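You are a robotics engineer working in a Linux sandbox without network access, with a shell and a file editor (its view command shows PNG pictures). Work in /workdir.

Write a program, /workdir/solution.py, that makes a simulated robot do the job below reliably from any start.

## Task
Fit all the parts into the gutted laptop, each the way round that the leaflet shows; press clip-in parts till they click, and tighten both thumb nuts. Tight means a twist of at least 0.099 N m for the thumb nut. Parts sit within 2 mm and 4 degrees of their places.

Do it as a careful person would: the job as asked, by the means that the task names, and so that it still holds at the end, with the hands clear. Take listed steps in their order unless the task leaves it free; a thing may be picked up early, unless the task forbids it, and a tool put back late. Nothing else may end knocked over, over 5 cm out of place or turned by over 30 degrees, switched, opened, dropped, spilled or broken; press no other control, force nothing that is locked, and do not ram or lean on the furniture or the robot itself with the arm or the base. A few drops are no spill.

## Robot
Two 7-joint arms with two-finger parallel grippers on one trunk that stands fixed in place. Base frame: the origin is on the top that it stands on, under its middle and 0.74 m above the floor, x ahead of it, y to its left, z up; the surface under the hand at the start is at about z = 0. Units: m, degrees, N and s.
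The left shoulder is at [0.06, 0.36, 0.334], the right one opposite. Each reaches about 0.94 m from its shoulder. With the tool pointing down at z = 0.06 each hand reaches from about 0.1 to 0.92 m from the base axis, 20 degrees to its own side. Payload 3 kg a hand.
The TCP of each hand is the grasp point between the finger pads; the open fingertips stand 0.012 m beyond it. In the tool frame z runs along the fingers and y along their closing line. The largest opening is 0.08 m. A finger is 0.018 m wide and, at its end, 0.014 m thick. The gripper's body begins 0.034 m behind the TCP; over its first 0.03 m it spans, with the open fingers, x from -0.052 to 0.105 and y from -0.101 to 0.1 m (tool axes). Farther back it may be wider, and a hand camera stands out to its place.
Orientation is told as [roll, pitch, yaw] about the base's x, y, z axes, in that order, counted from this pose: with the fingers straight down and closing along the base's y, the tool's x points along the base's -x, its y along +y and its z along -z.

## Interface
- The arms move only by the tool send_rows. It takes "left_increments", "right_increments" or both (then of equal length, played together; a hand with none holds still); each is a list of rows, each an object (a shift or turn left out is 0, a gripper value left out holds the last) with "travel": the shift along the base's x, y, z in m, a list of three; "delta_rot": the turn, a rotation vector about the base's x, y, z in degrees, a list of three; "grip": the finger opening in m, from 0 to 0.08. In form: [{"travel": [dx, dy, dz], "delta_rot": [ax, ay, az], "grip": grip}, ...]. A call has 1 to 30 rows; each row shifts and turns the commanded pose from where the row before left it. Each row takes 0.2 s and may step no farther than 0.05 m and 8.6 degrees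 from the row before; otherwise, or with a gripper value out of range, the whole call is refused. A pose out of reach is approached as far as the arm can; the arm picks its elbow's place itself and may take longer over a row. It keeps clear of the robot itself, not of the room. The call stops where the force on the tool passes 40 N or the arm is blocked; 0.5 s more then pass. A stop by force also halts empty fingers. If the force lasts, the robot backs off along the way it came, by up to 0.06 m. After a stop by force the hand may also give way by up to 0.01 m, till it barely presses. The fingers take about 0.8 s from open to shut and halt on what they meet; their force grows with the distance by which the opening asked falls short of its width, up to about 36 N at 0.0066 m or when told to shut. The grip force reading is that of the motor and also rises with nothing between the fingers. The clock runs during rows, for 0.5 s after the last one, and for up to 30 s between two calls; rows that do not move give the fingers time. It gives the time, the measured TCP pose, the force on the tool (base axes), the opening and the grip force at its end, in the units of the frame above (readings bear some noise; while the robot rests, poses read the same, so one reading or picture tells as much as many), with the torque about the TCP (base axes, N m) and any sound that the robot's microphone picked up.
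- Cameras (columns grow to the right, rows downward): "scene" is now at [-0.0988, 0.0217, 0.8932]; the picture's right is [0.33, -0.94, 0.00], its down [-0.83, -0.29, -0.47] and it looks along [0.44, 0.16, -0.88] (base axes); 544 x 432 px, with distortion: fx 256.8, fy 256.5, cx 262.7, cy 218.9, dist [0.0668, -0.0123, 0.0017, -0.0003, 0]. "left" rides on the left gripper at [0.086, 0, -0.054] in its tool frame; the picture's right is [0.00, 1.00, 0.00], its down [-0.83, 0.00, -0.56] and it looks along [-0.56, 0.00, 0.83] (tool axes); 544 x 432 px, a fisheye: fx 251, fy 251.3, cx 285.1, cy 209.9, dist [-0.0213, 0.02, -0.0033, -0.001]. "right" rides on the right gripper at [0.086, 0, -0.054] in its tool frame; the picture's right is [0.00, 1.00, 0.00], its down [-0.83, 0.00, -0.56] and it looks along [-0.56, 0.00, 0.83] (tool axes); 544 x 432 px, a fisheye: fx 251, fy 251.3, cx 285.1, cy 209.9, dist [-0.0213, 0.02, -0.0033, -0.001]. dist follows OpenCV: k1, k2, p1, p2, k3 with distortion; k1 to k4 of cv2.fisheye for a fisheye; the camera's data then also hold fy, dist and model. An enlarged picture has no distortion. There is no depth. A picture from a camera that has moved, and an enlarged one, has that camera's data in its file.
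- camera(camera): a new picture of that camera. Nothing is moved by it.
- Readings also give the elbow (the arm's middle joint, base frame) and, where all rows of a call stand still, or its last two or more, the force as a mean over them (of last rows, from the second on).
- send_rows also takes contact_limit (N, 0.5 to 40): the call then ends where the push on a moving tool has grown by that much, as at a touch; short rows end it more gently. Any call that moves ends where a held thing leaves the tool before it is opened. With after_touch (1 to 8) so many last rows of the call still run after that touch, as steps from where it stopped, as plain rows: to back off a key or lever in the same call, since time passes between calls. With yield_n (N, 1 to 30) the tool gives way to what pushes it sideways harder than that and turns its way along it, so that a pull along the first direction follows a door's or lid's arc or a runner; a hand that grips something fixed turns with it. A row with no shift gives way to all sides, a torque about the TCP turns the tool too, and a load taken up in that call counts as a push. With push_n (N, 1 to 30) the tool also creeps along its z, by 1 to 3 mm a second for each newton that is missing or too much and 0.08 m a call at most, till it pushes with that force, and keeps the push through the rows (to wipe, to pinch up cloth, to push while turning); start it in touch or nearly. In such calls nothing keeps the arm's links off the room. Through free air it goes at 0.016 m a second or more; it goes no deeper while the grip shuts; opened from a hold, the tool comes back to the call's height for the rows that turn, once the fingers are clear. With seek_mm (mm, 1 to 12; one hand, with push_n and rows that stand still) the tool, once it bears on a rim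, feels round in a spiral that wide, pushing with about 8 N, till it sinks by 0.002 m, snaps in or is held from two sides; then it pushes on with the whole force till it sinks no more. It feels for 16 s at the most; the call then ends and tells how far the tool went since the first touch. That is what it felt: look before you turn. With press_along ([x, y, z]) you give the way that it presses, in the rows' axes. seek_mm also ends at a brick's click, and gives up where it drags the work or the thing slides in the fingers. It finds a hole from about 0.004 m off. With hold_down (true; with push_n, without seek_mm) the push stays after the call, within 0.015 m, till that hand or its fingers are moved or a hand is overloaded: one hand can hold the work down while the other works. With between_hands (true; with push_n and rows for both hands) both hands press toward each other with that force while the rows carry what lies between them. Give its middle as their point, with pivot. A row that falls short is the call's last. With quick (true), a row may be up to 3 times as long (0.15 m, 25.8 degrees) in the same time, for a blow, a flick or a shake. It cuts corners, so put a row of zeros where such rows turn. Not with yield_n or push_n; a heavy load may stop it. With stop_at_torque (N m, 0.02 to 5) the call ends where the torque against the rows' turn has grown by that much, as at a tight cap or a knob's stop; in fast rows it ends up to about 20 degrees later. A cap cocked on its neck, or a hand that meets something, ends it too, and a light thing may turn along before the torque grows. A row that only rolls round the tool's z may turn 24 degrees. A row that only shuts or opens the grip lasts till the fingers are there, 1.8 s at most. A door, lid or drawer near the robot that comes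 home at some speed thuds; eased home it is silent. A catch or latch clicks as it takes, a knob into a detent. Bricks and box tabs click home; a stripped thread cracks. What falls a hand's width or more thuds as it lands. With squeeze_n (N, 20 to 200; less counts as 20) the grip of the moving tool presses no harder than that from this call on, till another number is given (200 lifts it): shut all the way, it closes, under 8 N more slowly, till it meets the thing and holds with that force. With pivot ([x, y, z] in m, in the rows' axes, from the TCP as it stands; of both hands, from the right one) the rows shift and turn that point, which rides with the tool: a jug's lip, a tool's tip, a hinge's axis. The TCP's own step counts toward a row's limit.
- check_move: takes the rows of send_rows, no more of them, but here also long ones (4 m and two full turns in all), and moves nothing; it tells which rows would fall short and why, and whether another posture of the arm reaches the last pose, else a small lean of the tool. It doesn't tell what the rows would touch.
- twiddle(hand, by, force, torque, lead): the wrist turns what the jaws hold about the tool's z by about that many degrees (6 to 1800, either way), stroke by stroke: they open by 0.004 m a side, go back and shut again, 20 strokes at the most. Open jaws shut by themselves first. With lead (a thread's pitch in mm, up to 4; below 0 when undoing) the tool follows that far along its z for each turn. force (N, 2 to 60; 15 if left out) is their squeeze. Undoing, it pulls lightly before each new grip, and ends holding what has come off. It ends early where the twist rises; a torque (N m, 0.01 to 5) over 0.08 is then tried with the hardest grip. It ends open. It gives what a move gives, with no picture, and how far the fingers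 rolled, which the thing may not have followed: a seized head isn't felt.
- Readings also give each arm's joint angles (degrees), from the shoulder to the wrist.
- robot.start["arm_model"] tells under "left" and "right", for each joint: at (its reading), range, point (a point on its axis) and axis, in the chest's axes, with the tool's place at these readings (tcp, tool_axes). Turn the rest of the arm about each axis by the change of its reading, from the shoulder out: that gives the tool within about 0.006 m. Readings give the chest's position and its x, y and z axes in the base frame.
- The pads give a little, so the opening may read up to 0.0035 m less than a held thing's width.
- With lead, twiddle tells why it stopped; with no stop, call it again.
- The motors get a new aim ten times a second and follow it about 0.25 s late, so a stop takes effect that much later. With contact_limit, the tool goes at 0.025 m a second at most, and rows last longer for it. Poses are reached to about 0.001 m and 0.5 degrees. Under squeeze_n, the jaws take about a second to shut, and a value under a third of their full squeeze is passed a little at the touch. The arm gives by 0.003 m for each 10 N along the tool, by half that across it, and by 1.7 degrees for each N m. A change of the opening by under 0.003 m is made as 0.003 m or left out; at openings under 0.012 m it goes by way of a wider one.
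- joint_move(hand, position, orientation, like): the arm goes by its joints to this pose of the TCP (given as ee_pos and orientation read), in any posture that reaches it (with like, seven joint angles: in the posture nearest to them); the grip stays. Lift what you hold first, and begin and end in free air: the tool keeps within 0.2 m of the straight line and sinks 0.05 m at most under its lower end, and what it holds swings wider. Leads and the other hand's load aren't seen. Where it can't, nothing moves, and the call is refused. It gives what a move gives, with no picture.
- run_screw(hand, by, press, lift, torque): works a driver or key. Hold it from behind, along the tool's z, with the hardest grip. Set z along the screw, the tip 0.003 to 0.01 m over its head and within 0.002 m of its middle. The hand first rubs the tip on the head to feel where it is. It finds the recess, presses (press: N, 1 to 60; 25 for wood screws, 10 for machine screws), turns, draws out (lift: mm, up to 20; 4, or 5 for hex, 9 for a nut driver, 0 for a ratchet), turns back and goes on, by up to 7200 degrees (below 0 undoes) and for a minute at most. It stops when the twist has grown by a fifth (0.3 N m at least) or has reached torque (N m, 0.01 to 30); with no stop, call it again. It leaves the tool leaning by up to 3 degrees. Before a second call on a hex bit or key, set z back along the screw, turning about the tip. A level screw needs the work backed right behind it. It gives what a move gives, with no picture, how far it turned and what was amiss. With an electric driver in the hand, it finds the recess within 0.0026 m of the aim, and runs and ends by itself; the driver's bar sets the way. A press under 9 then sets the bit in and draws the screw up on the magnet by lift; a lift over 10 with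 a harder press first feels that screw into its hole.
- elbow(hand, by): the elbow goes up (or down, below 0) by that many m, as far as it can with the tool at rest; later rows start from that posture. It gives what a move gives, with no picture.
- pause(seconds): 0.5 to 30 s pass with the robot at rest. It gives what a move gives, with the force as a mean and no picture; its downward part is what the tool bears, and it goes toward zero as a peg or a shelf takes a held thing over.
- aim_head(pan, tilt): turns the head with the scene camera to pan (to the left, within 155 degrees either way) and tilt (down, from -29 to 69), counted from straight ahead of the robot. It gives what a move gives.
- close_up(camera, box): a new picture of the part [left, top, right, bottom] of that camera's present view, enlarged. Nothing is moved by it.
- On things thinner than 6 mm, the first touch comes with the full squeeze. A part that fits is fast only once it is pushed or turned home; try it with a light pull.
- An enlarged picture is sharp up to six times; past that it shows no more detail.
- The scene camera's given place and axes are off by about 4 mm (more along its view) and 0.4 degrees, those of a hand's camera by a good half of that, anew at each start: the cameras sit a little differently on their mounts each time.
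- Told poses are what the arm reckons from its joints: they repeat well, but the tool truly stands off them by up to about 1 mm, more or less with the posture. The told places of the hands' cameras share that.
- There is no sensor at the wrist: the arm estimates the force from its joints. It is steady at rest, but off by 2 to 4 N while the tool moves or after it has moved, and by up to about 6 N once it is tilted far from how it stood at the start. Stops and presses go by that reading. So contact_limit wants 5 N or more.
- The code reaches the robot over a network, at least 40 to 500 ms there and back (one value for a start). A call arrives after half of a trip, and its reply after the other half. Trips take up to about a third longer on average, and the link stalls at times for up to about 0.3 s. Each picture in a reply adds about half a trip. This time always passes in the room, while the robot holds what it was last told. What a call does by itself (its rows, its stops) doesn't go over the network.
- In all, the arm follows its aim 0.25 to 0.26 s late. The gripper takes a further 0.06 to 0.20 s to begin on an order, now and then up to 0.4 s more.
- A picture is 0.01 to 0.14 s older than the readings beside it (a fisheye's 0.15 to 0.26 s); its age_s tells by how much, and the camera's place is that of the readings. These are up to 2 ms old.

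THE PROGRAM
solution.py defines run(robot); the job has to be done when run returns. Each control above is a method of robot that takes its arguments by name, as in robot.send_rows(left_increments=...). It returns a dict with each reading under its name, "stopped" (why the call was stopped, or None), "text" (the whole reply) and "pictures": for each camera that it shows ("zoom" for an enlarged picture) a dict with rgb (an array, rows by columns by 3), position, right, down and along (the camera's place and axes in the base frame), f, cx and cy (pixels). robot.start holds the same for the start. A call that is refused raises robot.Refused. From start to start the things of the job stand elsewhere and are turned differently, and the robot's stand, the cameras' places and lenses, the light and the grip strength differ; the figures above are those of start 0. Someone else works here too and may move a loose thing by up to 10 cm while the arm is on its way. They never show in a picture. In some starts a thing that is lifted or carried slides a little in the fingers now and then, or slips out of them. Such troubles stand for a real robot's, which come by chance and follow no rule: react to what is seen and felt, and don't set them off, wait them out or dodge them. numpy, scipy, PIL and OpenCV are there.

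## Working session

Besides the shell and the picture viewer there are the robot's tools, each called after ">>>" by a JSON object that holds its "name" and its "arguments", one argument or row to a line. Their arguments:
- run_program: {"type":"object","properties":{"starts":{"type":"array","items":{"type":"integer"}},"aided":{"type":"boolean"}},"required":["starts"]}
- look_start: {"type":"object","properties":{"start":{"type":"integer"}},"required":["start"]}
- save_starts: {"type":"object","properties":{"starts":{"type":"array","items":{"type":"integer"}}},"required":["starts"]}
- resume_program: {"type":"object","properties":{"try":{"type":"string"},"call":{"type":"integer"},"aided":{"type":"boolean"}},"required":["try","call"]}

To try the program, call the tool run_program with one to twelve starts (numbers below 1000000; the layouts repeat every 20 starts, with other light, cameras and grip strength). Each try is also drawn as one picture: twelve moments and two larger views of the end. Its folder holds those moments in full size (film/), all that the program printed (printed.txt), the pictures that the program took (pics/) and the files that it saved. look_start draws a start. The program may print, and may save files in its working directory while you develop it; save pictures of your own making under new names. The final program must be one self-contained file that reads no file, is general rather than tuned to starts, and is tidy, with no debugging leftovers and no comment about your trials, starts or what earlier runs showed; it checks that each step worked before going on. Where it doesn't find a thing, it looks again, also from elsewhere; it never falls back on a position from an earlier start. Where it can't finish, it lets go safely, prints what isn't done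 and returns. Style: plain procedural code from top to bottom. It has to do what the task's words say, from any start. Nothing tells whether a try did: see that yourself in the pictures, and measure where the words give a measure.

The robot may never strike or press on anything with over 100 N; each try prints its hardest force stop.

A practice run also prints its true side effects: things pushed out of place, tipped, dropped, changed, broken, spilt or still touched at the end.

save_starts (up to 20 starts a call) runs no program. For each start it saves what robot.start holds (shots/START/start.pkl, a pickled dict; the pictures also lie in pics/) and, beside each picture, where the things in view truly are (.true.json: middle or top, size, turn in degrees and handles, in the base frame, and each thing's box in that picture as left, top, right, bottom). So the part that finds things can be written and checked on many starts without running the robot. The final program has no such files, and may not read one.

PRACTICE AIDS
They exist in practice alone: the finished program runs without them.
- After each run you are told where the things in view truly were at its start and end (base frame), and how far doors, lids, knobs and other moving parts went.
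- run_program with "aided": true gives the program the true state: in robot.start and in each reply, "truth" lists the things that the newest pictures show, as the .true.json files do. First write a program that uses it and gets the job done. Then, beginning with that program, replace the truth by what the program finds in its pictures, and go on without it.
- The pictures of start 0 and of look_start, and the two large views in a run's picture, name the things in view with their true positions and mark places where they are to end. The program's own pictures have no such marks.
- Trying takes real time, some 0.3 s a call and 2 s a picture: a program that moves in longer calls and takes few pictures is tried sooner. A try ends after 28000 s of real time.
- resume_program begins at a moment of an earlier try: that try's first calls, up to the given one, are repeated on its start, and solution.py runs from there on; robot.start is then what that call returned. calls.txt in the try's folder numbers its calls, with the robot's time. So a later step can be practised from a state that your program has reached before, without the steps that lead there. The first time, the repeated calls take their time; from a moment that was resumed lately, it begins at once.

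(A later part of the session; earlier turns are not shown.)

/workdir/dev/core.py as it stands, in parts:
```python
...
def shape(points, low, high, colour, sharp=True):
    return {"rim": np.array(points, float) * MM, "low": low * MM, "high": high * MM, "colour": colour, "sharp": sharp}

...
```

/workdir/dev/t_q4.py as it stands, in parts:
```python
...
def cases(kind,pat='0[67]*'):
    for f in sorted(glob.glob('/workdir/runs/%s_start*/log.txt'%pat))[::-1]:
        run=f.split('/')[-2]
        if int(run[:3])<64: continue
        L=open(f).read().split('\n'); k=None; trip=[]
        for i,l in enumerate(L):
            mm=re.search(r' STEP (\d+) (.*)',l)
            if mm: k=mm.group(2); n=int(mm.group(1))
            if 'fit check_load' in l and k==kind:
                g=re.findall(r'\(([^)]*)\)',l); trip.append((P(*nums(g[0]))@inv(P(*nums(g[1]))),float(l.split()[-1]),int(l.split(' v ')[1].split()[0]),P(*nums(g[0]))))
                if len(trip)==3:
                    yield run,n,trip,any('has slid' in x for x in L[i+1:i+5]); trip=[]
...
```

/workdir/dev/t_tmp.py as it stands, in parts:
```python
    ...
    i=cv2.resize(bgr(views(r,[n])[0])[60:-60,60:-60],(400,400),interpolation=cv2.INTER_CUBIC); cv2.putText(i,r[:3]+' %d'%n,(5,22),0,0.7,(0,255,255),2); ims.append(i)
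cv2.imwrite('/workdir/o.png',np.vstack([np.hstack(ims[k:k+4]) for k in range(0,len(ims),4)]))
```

```bash
cd /workdir && cat > dev/t_last.py <<'EOF'
import sys,glob,os,cv2,numpy as np
runs=sorted(glob.glob('/workdir/runs/%s_start*'%sys.argv[1])); k=int(sys.argv[2])
W,H=400,330; o=np.zeros((H*3,W*4,3),np.uint8)
for i,r in enumerate(runs):
    fs=sorted(glob.glob(r+'/pics/*.png'),key=lambda f:int(os.path.basename(f).split('_')[0]))
    im=cv2.imread(fs[-k]); s=min(W/im.shape[1],H/im.shape[0]); im=cv2.resize(im,None,fx=s,fy=s,interpolation=cv2.INTER_AREA)[:H,:W]
    cv2.putText(im,r[-3:]+' '+os.path.basename(fs[-k])[:-4],(4,16),0,0.55,(0,255,255),2)
    o[i//4*H:i//4*H+im.shape[0],i%4*W:i%4*W+im.shape[1]]=im
cv2.imwrite('/workdir/o.png',o)
EOF
python dev/t_last.py 084 2; cat src/70_handling.py
```

```text
# ---------------------------------------------------------------- choosing how to take a part

LEANS = (0, 15, -15, 28, -24, -33, 38, 46)      # how the tool may lean over the table, the mildest first


def spare_depth(kind, tip):
    """By how much fingertips may stay over their aim and still hold the part."""
    return min(4, SIDES.get(kind, MODELS[kind][0]["high"] / MM) - tip - 1) * MM


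def grips(kind):
    """Each way to hold a part while it is fitted: the tool's pose on the part, the width, how early to let go."""
    leans = LEANS[:1 if kind == "thumb nut" else 3 if kind in CARDS else 4]
    for rank, (x, y, line, width, tip, early) in enumerate(GRIPS[kind]):
        for flip, lean in itertools.product((0, 180), leans):
            tool = flat(x * MM, y * MM, tip * MM, flip + 90 * (line == "x"))
            yield {"cost": 2 * min(rank, 1) + rank / 2 + abs(lean) / 5, "exact": True, "early": early * MM,
                   "tool": tool @ tips_at(4 * MM * np.sign(lean), 0, 0, 0, lean), "spare": spare_depth(kind, tip),
                   "width": width * MM, "opening": (width + (8 if kind == "main board" else 12)) * MM}


def rough_grips(kind):
    """Ways to hold a part just to move it: leaning, by its very end, or with one finger sweeping it to the other."""
    for x, y, wide, deep, tip in HANDLES[kind]:
        small, thin = max(wide, deep) < 21 and len(HANDLES[kind]) == 1, proper(kind) in CARDS
        for yaw, lean, (along, aside) in itertools.product(
                range(0, 360, 15), LEANS[:3] if thin else LEANS,
                ((0, 0), (0.5, 0), (-0.5, 0), (1, 0), (-1, 0), (0, 0.5), (0, -0.5), (0, 1), (0, -1))):
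            shares = np.abs(turn(z=yaw)[:2, :2]) * (wide, deep) * MM
            (length, width), facing = shares.sum(1), shares[0, int(45 < yaw % 180 < 135)]
            askew = 0 if kind in ROUND else 45 - abs(yaw % 90 - 45)
            reach = max(0, facing - length / 2 - (0.012 if length > 0.06 else 2 * MM if lean or thin else -2 * MM))
            if kind in ROUND:
                width, reach = wide * MM, 3 * MM
            most_askew = (45 * small if not along else 0) + 15 * (length < 0.06)
            if width < 0.069 and not (thin and aside) and askew <= most_askew:
                slack = abs(aside) * (0.068 - width)
                tool = flat(x * MM, y * MM, tip * MM, yaw) @ tips_at(
                    along * reach + 4 * MM * np.sign(lean), np.sign(aside) * slack / 2, 0, 0, lean)
                yield {"cost": abs(lean) / 10 + 3 * along ** 2 + 4 * abs(aside) + askew / 10, "exact": False,
                       "tool": tool, "spare": spare_depth(kind, tip), "width": width, "opening": width + 0.012 + slack}


def rolling_grips(kind, part):
    """Ways to take a part leaning far one way, so as to roll it on by leaning the other way."""
    _, _, width, _, tip = np.array(HANDLES[kind][0]) * MM
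    for yaw, lean in itertools.product((90, 270), (-29, -24)):
        tool = flat(0, 0, tip, yaw) @ tips_at(-MM if kind in ROUND else -3 * MM, 0, 0, 0, lean)
        if kind in ROUND or (part @ tool)[:3, 1] @ step["rolling"] > -0.5:
            yield {"cost": (lean + 29) / 2, "exact": False, "tool": tool, "spare": 2 * MM, "width": width,
                   "opening": width + 0.012}


def touches(kind, leans, cants=(0,)):
    """Ways to set the shut fingertips on a thing's top, perhaps canted onto the back of one finger."""
    x, y, top, wide, deep = np.array(TOPS[kind]) * MM
    for yaw, lean, cant, dx, dy in itertools.product(range(0, 360, 30), leans, cants, (0, 1, -1), (0, 1, -1)):
        canted = frame((0, 0, TIP), turn(x=cant)) @ frame((0, -0.013 * np.sign(cant), -TIP))
        yield {"cost": abs(lean) / 8 + abs(cant) / 2 + 3 * abs(dx) + 3 * abs(dy), "spare": 0, "opening": 0,
               "tool": tips_at(x + dx * wide, y + dy * deep, top, yaw, lean) @ canted}


def for_either_hand(holds):
    return sorted(((hold["cost"] + 0.5 * arms[hand]["parked"], hand, hold) for hold in holds for hand in HANDS),
                  key=lambda option: option[0])


def narrowed(kind, options):
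    """The same options for a part that lies among other things, with the fingers barely open as well."""
    margin = (2.4 if kind in HEMMED_IN else 4) * MM
    narrow = [(cost + 1.5, hand, dict(hold, opening=hold["width"] + margin)) for cost, hand, hold in options
              if hold["opening"] < hold["width"] + 0.013]
    return sorted(options + narrow, key=lambda option: option[0])


def variants(kind, pose):
    return [pose @ flat(0, 0, 0, spin) for spin in range(0, 360, ALIKE_AFTER.get(kind, 360))]


def undersides(tool, opening):
    """Points under the open fingertips, and under the hand's body where that comes as low."""
    tips = [(x, side * (opening / 2 + y), TIP) for x in (-0.008, 0, 0.008) for y in (0, 0.004, 0.008, 0.013)
            for side in (1, -1)]
    body = carry(tool, HAND_BALLS[:9, :3])[:, None] + HAND_BALLS[:9, 3, None, None] * np.array(
        [(0, 0, -1), (0.7, 0, -0.7), (-0.7, 0, -0.7), (0, 0.7, -0.7), (0, -0.7, -0.7)])
    return np.vstack([carry(tool, tips), body.reshape(-1, 3)])


def effort(hand, pose, hover, opening):
    """How awkward it is to come down to a pose; infinite where the hand cannot."""
    gap = hand_gap(pose, opening)
    joints = next(postures(hand, hover, pose, spare=0), None) if gap > 0 else None
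    if joints is None:
        return np.inf
    beyond = np.maximum(0, [(abs(joints[0]) - 100) / 10, (50 - joints[3]) / 10, (joints[3] - 160) / 8, 8 - gap / MM])
    return abs(joints[4]) / 50 + abs(joints[6] + 45) / 300 + beyond.sum()


def setback(hand, tool):
    """The cost of a pose of the tool for being like those that have failed in this step."""
    misses = [(who, difference(inv(tool) @ failed)) for who, failed in step["failed"]]
    return sum((3 + 3 * (who == hand)) * max(0, 1 - norm(miss[:3]) / 0.04 - norm(miss[3:]) / 0.8)
               for who, miss in misses)


def hindrance(kind, part, hold, view):
    """The cost of what is under the hand in a grip, as far as it is known or seen."""
    tool = part @ hold["tool"]
    points = undersides(tool, hold["opening"])
    blocked = (ground_at(points) + laptop["pose"][2, 3] - points[:, 2])[in_laptop(points)].max(initial=0)
    cost = blocked / MM + 10 * (blocked > hold["spare"] + MM)
    low = points[(points[:, 2] < 0.018) & ~within(kind, part, points, 3 * MM)]
    if view and len(low) and part[2, 3] < 5 * MM:
        bare = sample(likeness(view, TABLE), project(view, low * (1, 1, 0)) / 2, beyond=0.5)
        cost += step["wary"] * np.sum(1 - np.minimum(1, 2 * bare))
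    return cost


def snags(seat, hold):
    """Whether a finger would pass under a tall neighbour of the seat, and so lift it on the way back."""
    under = undersides(raised(seat @ hold["tool"], hold["early"]), hold["width"])
    return (ground_at(carry(laptop["pose"], under)) > np.maximum(under[:, 2] + MM, 0.02)).any()


def seatings(kind, seat, pose):
    """The grips with which each hand can set the part in its seat, with the laptop at this pose: (cost, hand, grip)."""
    found = []
    for cost, hand, hold in for_either_hand(grips(kind)):
        tool = pose @ seat @ hold["tool"]
        cost += effort(hand, tool, at_height(tool, CRUISE), hold["width"] + 4 * MM) + setback(hand, tool) / 2
        if np.isfinite(cost) and arms[hand]["true"] and not snags(seat, hold):
            found.append((cost, hand, hold))
    return sorted(found, key=lambda option: option[0])


def best_plan(kind, parts, options, view=None, limit=np.inf):
    """The cheapest of the options (cost, hand, grip) on any of the part's like poses: (cost, hand, part, grip)."""
    best = limit, None, None, None
    for (cost, hand, hold), part in itertools.product(options, parts):
        tool = part @ hold["tool"]
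        if cost < best[0] - 0.3:
            cost += hindrance(kind, part, hold, view) + setback(hand, tool)
        if cost < best[0] - 0.3:
            cost += effort(hand, tool, backed(tool, CRUISE), hold["opening"])
        if cost < best[0] - 0.3 and has_way(hand, backed(tool, CRUISE), tool):
            best = cost, hand, part, hold
    return best


def cramped_grip(kind, part, view):
    """The grip that leaves the arm most room in a narrow place, with the way there: (hand, grip), or None."""
    found = []
    for cost, hand, hold in for_either_hand(rough_grips(kind)):
        tool = part @ hold["tool"]
        gap = min(hand_gap(tool, hold["opening"]), 0.012)
        if gap > 3 * MM and hindrance(kind, part, hold, view) < 8:
            for least, joints in odd_postures(hand, backed(tool, tool[2, 3] + 0.026), tool):
                if least > 4 * MM and balls(hand, joints)[:, 0].min() > room["front"] - 0.14:
                    found.append((cost + setback(hand, tool) - min(gap, least) / MM, hand, hold, joints))
    for _, hand, hold, joints in sorted(found, key=lambda f: f[0])[:12]:
        way = winding_route(hand, joints)
        if way:
            return hand, dict(hold, way=way)
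    return None


def clear_places(robot, hand, kind, part):
    """Poses in which the part would lie well apart on the bare table, the nearest first, each with a view of it."""
    low, high = corners(MODELS[kind]).min(0), corners(MODELS[kind]).max(0)
    foot = np.array(list(itertools.product(*np.linspace(low, high, 7).T[:2], [0])))
    areas = [np.array([0.38, y, 0]) for y in np.arange(room["right"] + 0.2, room["left"] - 0.15, 0.2)]
    ends, own = np.array([part, laptop["pose"] @ step["seat"]])[:, :3, 3], arms[hand]["points"][0, 1]
    for area in sorted(areas, key=lambda a: abs(a[1] - own) + norm(a - ends, axis=1).sum())[:6]:
        view = None if in_laptop(area, -0.05) else look_over(robot, area, OVER_ALL, 0.3)
        if not view:
            continue
        grid = np.dstack(np.meshgrid(*[np.arange(-0.3, 0.3, 0.004)] * 2, 0)) + area
        table = (likeness(view, TABLE) > 0.3) & (view["hidden"][::2, ::2] == 0)
        bare = sample(np.uint8(table), project(view, grid) / 2)
        away = 0.004 * cv2.distanceTransform(np.pad(cv2.medianBlur(bare, 3), 1), cv2.DIST_L2, 3)[1:-1, 1:-1]
        spots, places = sorted(grid[::7, ::7][away[::7, ::7] > 0.03], key=lambda s: norm(s - area)), []
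        for spot, yaw in itertools.product(spots, range(0, 360, 45)):
            place = flat(spot[0], spot[1], arms[hand]["level"], yaw) @ frame(-foot.mean(0))
            covered = carry(place, foot)
            if sample(away, (covered - grid[0, 0])[:, :2] / 0.004).min() > 0.025 and elbow_room(covered) > 0.04:
                places.append((place, view))
        yield from places[:300]


def clear_place(robot, hand, kind, part, hold, options):
    """A clear place where this hand can lay the part, and from which it can be taken in one of the options; or None."""
    for place, view in clear_places(robot, hand, kind, part):
        if best_plan(kind, [place], [(0, hand, hold)], view, 3)[1] \
                and best_plan(kind, [place], options, view, options[0][0] + 3)[1]:
            return place
    return None


# ---------------------------------------------------------------- taking and setting down a part

def view_of(robot, hand, kind, pose):
    middle = carry(pose, corners(MODELS[kind]).mean(0))
    return with_backdrop(picture_of(robot, hand, middle, 1.15 * radius(MODELS[kind]) + 0.012))


def pick(robot, hand, kind, part, hold):
    """Look at the part from above and from the grip's own side, close on it, and lift it."""
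    def aim(height):
        tool = part @ hold["tool"]
        return backed(tool, tool[2, 3] + height)

    step["failed"].append((hand, aim(0)))
    hover = backed(aim(0), CRUISE + 0.01)
    if "way" in hold:
        wind_in(robot, hand, hold["way"])
    else:
        go(robot, hand, [at_height(hover @ frame((-ahead, 0, 0)), hover[2, 3]) for ahead in (0.06, 0.03, 0, -0.03)])
    grip(robot, hand, hold["opening"] + 0.02)
    view = view_of(robot, hand, kind, part)
    for guess in [part] + [pose for _, pose in search(kind, view, part, 0.01, 2)[:1]]:
        part, spread, share = settle(kind, guess, view)
        if share > 0.35:
            break
    if share < 0.35 or not search(kind, view, part, 2 * MM, 2):
        step["failed"][-1] = None, aim(0)
        step["absent"].append(part)
        raise Trouble(f"the {kind} is not where it was")
    if "way" not in hold:
        go(robot, hand, [backed(aim(0), CRUISE)], aim(0))
    glide(robot, hand, aim(0.026), pace=0.015)
    lower(robot, hand, aim(0.016), 10 * MM)
    view = view_of(robot, hand, kind, part)
    part, spread, share = fit(MODELS[kind], part, spread + DRIFT, view, 1.5 * MM)
    if share < 0.3 and hold["exact"]:
        raise Trouble(f"the {kind} is not where it was")
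    if kind == "hinge cover" and hold["exact"] and fit(HOLLOW, part, DRIFT, dict(view, contrary=1), 0.5 * MM)[2] > 0.8:
        step["reversed"] = True
        raise Trouble("the hinge cover lies on its back")
    grip(robot, hand, hold["opening"])
    if lower(robot, hand, aim(0), 3.5 * MM) > hold["spare"]:
        step["wary"] *= 4
        raise Trouble(f"the fingers met something on their way to the {kind}")
    grip(robot, hand, hold["width"] + 1.5 * MM)
    grip(robot, hand, hold["width"] - 2 * MM)
    gap = grip(robot, hand, 0)
    if gap < 5 * MM or gap > hold["width"] + 1.5 * MM or hold["exact"] and gap < hold["width"] - 4.5 * MM:
        grip(robot, hand, max(hold["opening"], gap + 4 * MM))
        raise Trouble(f"the fingers did not close on the {kind}")
    in_hand = inv(tool_pose(hand)) @ part
    rim = carry(in_hand, corners(MODELS[kind]))
    rim = rim[np.argmax(rim @ np.array(list(itertools.product((-1, 1), repeat=3))).T, axis=0)]
    arms[hand]["load"] = dict(hold, kind=kind, taken=in_hand, pose=in_hand, home=tool_pose(hand), gap=gap,
                              balls=np.c_[rim, np.full(8, 4 * MM)])
    seen[proper(kind)].pop(0)
    glide(robot, hand, backed(tool_pose(hand), tool_pose(hand)[2, 3] + 0.012), pace=0.004)
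    rise(robot, hand)
    check_load(robot, hand)
    step["failed"].pop()


def play(in_hand, *sigmas):
    """The covariance of a held part's pose, from millimetres and degrees along the tool's axes at the fingertips."""
    back, arm = in_hand[:3, :3].T, np.cross(np.eye(3), in_hand[:3, 3] - (0, 0, TIP))
    change = np.block([[back, -back @ arm], [0 * back, back]]) * np.multiply(sigmas, [MM] * 3 + [DEGREE] * 3)
    return change @ change.T


def holding(hand):
    load = arms[hand]["load"]
    return load is not None and now[hand + "_finger_gap"] > max(2 * MM, load["gap"] - (4 * MM if load["exact"] else 1))


def check_load(robot, hand):
    """See how the part sits in the fingers; believe in a change only if it also shows against another background."""
    load, firm = arms[hand]["load"], ((0.15, 0.3, 0.15, 0.5, 0.3, 0.4), 0.7)
    shifted, slid = ((0.2, 0.8, 0.4, 3, 0.5, 1.5), 2), ((1.5, 0.8, 3, 3, 8, 1.5), 4)

    def best_of(*guesses):
        tool, tried = tool_pose(hand), []
        view = dict(view_of(robot, hand, load["kind"], tool @ load["taken"]), contrary=0.8)
< truncated lines 281-304 >
...nd"]][:3] if load else []:
        hide(view, carry(tool_pose(hand) @ load["pose"], corners([shape])), 5)
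    return measure_laptop(view, spread, covered)


def set_in(robot, hand, seat, resting, leeway=0.0):
    """Line the held part up over its seat and lower it till it rests, with leeway at the last try; give how high."""
    load = arms[hand]["load"]

    def aim(height):
        tool = laptop["pose"] @ seat @ inv(load["pose"])
        askew = np.degrees(np.arcsin(tool[2, 1])) * (load["kind"] in CARDS)
        return raised(tool @ frame((0, 0, TIP), turn(x=askew)) @ frame((0, 0, -TIP)), height)

    def line_up(unsure):
        check_load(robot, hand)
        return check_laptop(robot, hand, (laptop["pose"] @ seat)[:3, 3], unsure) + DRIFT

    step["failed"].append((hand, laptop["pose"] @ seat @ load["tool"]))
    go(robot, hand, [at_height(aim(0), CRUISE)], aim(0))
    unsure = line_up(doubt(1.5, 0.6, 0.15, 0.3))
    glide(robot, hand, aim(0.03), pace=0.01)
    lower(robot, hand, aim(0.022), 4 * MM)
    unsure = line_up(unsure)
    lower(robot, hand, aim(0.011), 4 * MM)
    for x, y, last in [(0, 0, 0), (0, 0, 0), (0.8, 0, 0), (-0.8, 0, 0), (0, 0.8, 0), (0, -0.8, 0), (0, 0, 1)]:
        unsure = line_up(unsure)
        lower(robot, hand, frame((x * MM, y * MM, 0)) @ aim(max(4 * MM, resting + leeway + 1.5 * MM)), 1.5 * MM)
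        left = lower(robot, hand, aim(load["early"]), 1.5 * MM, steer=False) + load["early"]
        if left < resting + last * leeway:
            return left
        glide(robot, hand, raised(tool_pose(hand), max(3 * MM, 0.013 - left)), pace=0.004)
    laptop["lost"], step["reversed"] = True, load["kind"] in BLOCKS
    raise Trouble(f"the {load['kind']} does not go into its place")


def let_go(robot, hand, room_to_open):
    load = arms[hand]["load"]
    grip(robot, hand, max(0.015, max(load["width"], load["gap"]) + 2 * room_to_open))
    arms[hand]["load"] = None
    glide(robot, hand, raised(tool_pose(hand), 0.018), pace=0.006)


def lay_down(robot, hand, tool):
    """Lower the held part till it stands, with the tool at this pose, and leave it there."""
    load = arms[hand]["load"]
    go(robot, hand, [backed(tool, CRUISE)], tool)
    glide(robot, hand, backed(tool, tool[2, 3] + 0.016), pace=0.01)
    lower(robot, hand, tool)
    seen[proper(load["kind"])].insert(0, (1, tool_pose(hand) @ load["pose"]))
    let_go(robot, hand, 4 * MM)


def roll_over(robot, hand, kind, part, hold):
    """Take a part, lean far the other way over bare table, and let it tip: a card right over, a block by a quarter."""
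    yaw, lean = heading(hold["tool"]), 80 if proper(kind) in CARDS + ("speaker",) else 46
    leaning = tips_at(0, 0, 0, yaw, lean)
    lowest = min(carry(leaning @ inv(hold["tool"]), corners(MODELS[kind]))[:, 2].min(),
                 (carry(leaning, HAND_BALLS[:, :3])[:, 2] - HAND_BALLS[:, 3]).min() - 4 * MM * (lean > 46), 0)
    release = dict(hold, tool=raised(leaning, MM - lowest))
    for place, view in clear_places(robot, hand, kind, part):
        tool = place @ release["tool"]
        hover, wrist = upright(*tool[:2, 3], CRUISE, heading(tool), 40), carry(tool, HAND_BALLS[:, :3])
        if hindrance(kind, place, release, view) < 1 and not in_laptop(wrist[wrist[:, 2] < 0.12], 0.07).any() \
                and effort(hand, tool, hover, hold["opening"]) < 2 and has_way(hand, hover, tool) \
                and (lean > 46 or best_plan(kind, [place], [(0, hand, hold)], view, 3)[1]):
            pick(robot, hand, kind, part, hold)
            go(robot, hand, [hover], tool)
            glide(robot, hand, raised(tool, 0.012), pace=0.01)
            lower(robot, hand, tool)
            seen[proper(kind)].insert(0, (1, place))
            step.update(reversed=False, rolling=tool[:3, 1])
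            let_go(robot, hand, 3 * MM)
            glide(robot, hand, hover, pace=0.01)
            return
    step["failed"].append((hand, part @ hold["tool"]))
    raise Trouble(f"there is no room to turn the {kind} over")


def come_down(robot, kind, pose, holds):
    """Bring a hand's shut fingertips just over their place in the handiest of these holds: (hand, the tool's pose)."""
    _, hand, _, hold = best_plan(kind, [pose], for_either_hand(holds))
    if not hand:
        raise Trouble(f"no hand can touch the {kind}")
    tool = pose @ hold["tool"]
    step["failed"].append((hand, tool))
    go(robot, hand, [backed(tool, CRUISE)], tool)
    grip(robot, hand, 0)
    glide(robot, hand, backed(tool, tool[2, 3] + 0.014), pace=0.015)
    lower(robot, hand, backed(tool, tool[2, 3] + 6 * MM), 4 * MM)
    return hand, tool


def press(robot, kind, place):
    """Press a part in its place; tell whether it is home."""
    hand, tool = come_down(robot, kind, laptop["pose"] @ place, touches(kind, LEANS[:4]))
    rest = force(hand)
    lower(robot, hand, raised(tool, -2.5 * MM), steer=False)
    gap = push(robot, hand, rest, 32 if kind in CLIP_IN else 12, step["heard"]) - tool[2, 3]
    glide(robot, hand, backed(tool, tool[2, 3] + 0.02), pace=0.01)
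    return snapped(step["heard"]) if kind in CLIP_IN else gap < 1.5 * MM


def elbow_room(points):
    """How far the nearest of these points is from the room's things, the arms' feet and the table's edge."""
    feet = np.array([arms[hand]["points"][0, :2] for hand in HANDS])
    return min(room_gap(points).min(), norm(points[:, None, :2] - feet, axis=2).min() - 0.09,
               points[:, 0].min() - room["front"])


def crowding(points):
    """How badly a part with these corners is hemmed in."""
    return -elbow_room(points) - elbow_room(points.mean(0, keepdims=True)) + 0.1 * in_laptop(points, 0.01).any()


def draw_out(robot, kind, part):
    """Bear on a part that cannot be gripped where it lies and draw it toward the open table."""
    hand, tool = come_down(robot, kind, part, touches(kind, LEANS, (0, 25, -25)))
    rim, shifts = carry(part, corners(MODELS[kind])), [turn(z=way) @ (0.05, 0, 0) for way in range(0, 360, 20)]
    lower(robot, hand, raised(tool, -2.5 * MM), steer=False)
    for shift in sorted(shifts, key=lambda s: crowding(rim + s) + abs(part[0, 3] + s[0] - 0.38) / 3)[:9]:
        joints = solve(hand, frame(shift) @ tool, posture(hand))
        if joints is not None and clearance(hand, joints, arms[other(hand)]["resting"]) > -4 * MM \
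                and min(hand_gap(frame(share * shift) @ tool, 0) for share in (0.2, 0.5, 1)) > 0:
            send(robot, hand, rows_to(hand, frame(shift) @ tool_pose(hand), 3 * MM), push_n=10, press_along=[0, 0, -1])
            break
    send(robot, hand, [{"travel": [0, 0, 6 * MM]}] * 3)
    rise(robot, hand)


def sweeps(kind, part, view):
    """Ways for the end of a speaker to push a part out over bare table: (cost, its pose, the shift)."""
    rim = carry(part, corners(MODELS[kind]))
    for way, side, far in itertools.product(range(0, 360, 5), (0, 180), (0.07, 0.11, 0.15)):
        ahead = turn(z=way)[:, 0]
        behind = ((rim - part[:3, 3]) @ ahead).min() - 0.018
        start = flat(*(part[:3, 3] + behind * ahead), way + side) @ frame((0, 0.013, 1.5 * MM))
        both = np.vstack([rim, carry(start, corners(MODELS["speaker"]))])
        swept = np.vstack([both + share * far * ahead for share in np.linspace(0, 1, 8)])
        if elbow_room(swept) > 2 * MM and not in_laptop(swept, 4 * MM).any():
            ground = swept[~within(kind, part, swept, 4 * MM)] * (1, 1, 0)
            bare = sample(likeness(view, TABLE), project(view, ground) / 2, beyond=0.5) > 0.2
            yield 50 * crowding(rim + far * ahead) - 10 * bare.mean(), start, far * ahead


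def rake_plan(kind, part, view, speaker, sight):
    """The best sweep for which a hand can take the speaker by its other end: (hand, its pose, grip, start, shift)."""
    ends, plans = [g for g in rough_grips("speaker") if g["tool"][1, 3] > 0.02 and g["opening"] < 0.04], []
    for (cost, start, shift), (more, hand, hold) in itertools.product(sweeps(kind, part, view), for_either_hand(ends)):
        low = np.array([point for point in undersides(start @ hold["tool"], 0.025) if point[2] < 0.035])
        near = sum(in_laptop(np.vstack([low, low + shift]), margin * MM).any() for margin in range(1, 7))
        if near < 6:
            plans.append((cost + more + near + setback(hand, start @ hold["tool"]), hand, hold, start, shift))
    for _, hand, hold, start, shift in sorted(plans, key=lambda plan: plan[0]):
        first, last = start @ hold["tool"], frame(shift) @ start @ hold["tool"]
        if hand_gap(first, 0.025) > 0 and has_way(hand, backed(first, CRUISE), first, last, backed(last, CRUISE)):
            pose = best_plan("speaker", variants("speaker", speaker), [(0, hand, hold)], sight)[2]
            if pose is not None:
                return hand, pose, hold, start, shift
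    raise Trouble(f"the {kind} lies out of reach")


def rake_out(robot, kind, part, view):
    """Push a small part that no finger can reach toward the open table with a speaker, and put that back."""
    hand, speaker, hold, start, shift = rake_plan(kind, part, view, *locate(robot, "speaker")[1:])
    pick(robot, hand, "speaker", speaker, hold)
    tool = start @ hold["tool"]
    step["failed"].append((hand, tool))
    go(robot, hand, [backed(tool, CRUISE)], tool, frame(shift) @ tool)
    glide(robot, hand, backed(tool, tool[2, 3] + 0.016), pace=0.01)
    if lower(robot, hand, tool) > 3 * MM:
        raise Trouble(f"the speaker does not get down beside the {kind}")
    seen[proper(kind)].insert(0, (1, frame(shift) @ part))
    glide(robot, hand, frame(shift) @ tool, pace=0.005)
    glide(robot, hand, frame(0.9 * shift) @ tool, pace=0.005)
    lay_down(robot, hand, arms[hand]["load"]["home"])


def hooks(way):
    """Ways to set the shut fingertips inside the laptop's wall that leads when it slides this way."""
    wall = np.abs(turn(z=way)[:2, 0]) @ MODELS["laptop"][0]["rim"].max(0)
    for aside, flip in itertools.product((0.019, -0.019), (0, 180)):
        yield {"cost": 0, "spare": 0, "opening": 0,
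               "tool": flat(0, 0, 0, way) @ tips_at(wall - 0.016, aside, 0.014, flip)}


def slide_laptop(robot, steps):
    """Slide the laptop a little, over bare table, where that makes the seats of these steps easier to reach."""
    view, start = find_laptop(robot), laptop["pose"]
    rim = carry(start, edge_points([block(0, 0, 345, 235, 0, 0, FLOOR)])[::10, :3])

    def hardship(shift):
        swept = np.vstack([rim + share * shift for share in (0.5, 1)])
        bare = sample(likeness(view, TABLE), project(view, swept[~in_laptop(swept, 0.008)]) / 2) if shift.any() else 1
        costs = [seatings(kind, seat, frame(shift) @ start) for kind, seat in steps]
        return sum(c[0][0] if c else 30 for c in costs) + 25 * np.sum(bare < 0.15) / len(rim) \
            + 100 * (elbow_room(rim + shift) < min(0.005, elbow_room(rim)))

    best = hardship(np.zeros(3)) - 2, None, None
    for way, far in itertools.product(range(0, 360, 90), (SLIDE, 0.6 * SLIDE)):
        shift = turn(z=heading(start) + way) @ (far, 0, 0)
        holds = [hold for hold in hooks(way) if hand_gap(frame(1.1 * shift) @ start @ hold["tool"], 0) > 0]
        farther = norm(laptop["slid"] + shift) > 1.1 * SLIDE
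        if (not farther or apart(frame(shift) @ start, laptop["home"]) < SLIDE) \
                and best_plan("laptop", [start], for_either_hand(holds), None, 6)[1]:
            best = min(best, (hardship(shift) + 15 * farther, shift, holds), key=lambda option: option[0])
    _, shift, holds = best
    if holds:
        hand, tool = come_down(robot, "laptop", start, holds)
        if lower(robot, hand, tool) > 2 * MM:
            raise Trouble("the fingers do not get behind the laptop's wall")
        laptop["lost"], way = True, shift / norm(shift)
        for _ in range(8):
            gone = (tool_pose(hand) - tool)[:3, 3] @ way - 4 * MM
            if gone < norm(shift) - 3 * MM:
                send(robot, hand, rows_to(hand, frame((norm(shift) - gone) * way) @ tool_pose(hand), 2 * MM) + [{}])
        laptop["slid"] += gone * way
        send(robot, hand, [{"travel": (-2 * MM * way).tolist()}] * (1 if now["stopped"] else 4))
        rise(robot, hand)
        find_laptop(robot)


def screw_down(robot, hand, left):
    """Run the nut down its stud, of which so much is left, and tighten it; tell whether the twist was reached."""
    start, (low, high) = tool_pose(hand), arms[hand]["range"][6]
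    quarter = arms[hand]["load"] and low + 10 < posture(hand)[6] + 90 * mirror(hand) < high - 10
    send(robot, hand, [{"delta_rot": [0, 0, -10]}] * 9 if quarter else [{}])
    arms[hand]["load"], to_go = None, 360 * (left / PITCH + 2)
    while to_go > 0 and not now["stopped"]:
        now.update(robot.twiddle(hand=hand, by=float(np.clip(to_go, 120, 720)), lead=PITCH / MM, torque=TIGHT))
        to_go -= max(now["fingers rolled"], 120)
    reached = "torque" in str(now["stopped"])
    now.update(robot.twiddle(hand=hand, by=120, lead=PITCH / MM, torque=1.25 * TIGHT, force=36))
    reached = reached or "torque" in str(now["stopped"])
    glide(robot, hand, raised(tool_pose(hand), 0.018), pace=0.006)
    if apart(start, tool_pose(hand)) > 3 * MM:
        find_laptop(robot)
    return reached


def tighten_again(robot, seat, place):
    """Come down over a nut that stands on its stud and go on turning it; tell whether the twist was reached."""
    nut = laptop["pose"] @ flat(*place[:2, 3], min(place[2, 3], seat[2, 3] + 2 * MM))
    _, hand, _, hold = best_plan("thumb nut", [nut], for_either_hand(grips("thumb nut")))
    if not hand:
        raise Trouble("no hand reaches the thumb nut")
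    tool = nut @ hold["tool"]
    go(robot, hand, [at_height(tool, CRUISE)], tool)
    grip(robot, hand, hold["width"] + 8 * MM)
    lower(robot, hand, tool)
    return screw_down(robot, hand, max(0, place[2, 3] - seat[2, 3]))


def inspect(robot, hand, kind, seat, over):
    """Where the part lies in the laptop, if that is in its seat and about so far over it; else None."""
    point, expected = (laptop["pose"] @ seat)[:3, 3], raised(seat, over)
    for turned in heading(tool_pose(hand)) - bearing_of(hand, point) + np.array([0, 120]):
        overlook(robot, hand, point, 0.1, turned)
        grip(robot, hand, 0.06)
        check_laptop(robot, hand, point, doubt(1.2, 0.6, 0.15, 0.3), moved(MODELS[kind], expected, False))
        view = view_of(robot, hand, kind, laptop["pose"] @ expected)
        tried = [fit(MODELS[kind], laptop["pose"] @ raised(expected, more), doubt(1.5, 0.7, 1.5, 2), view, 2 * MM)
                 for more in ((0, 3 * MM, 6 * MM) if kind == "thumb nut" else (0,))]
        pose, _, share = max(tried, key=lambda t: t[2] - 20 * t[0][2, 3])
        place = inv(laptop["pose"]) @ pose
        if share > 0.42 and apart(place, seat) < 1.7 * MM and abs(heading(place)) < 3.5 and tilt(place) < 6:
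            return place
    return None
```

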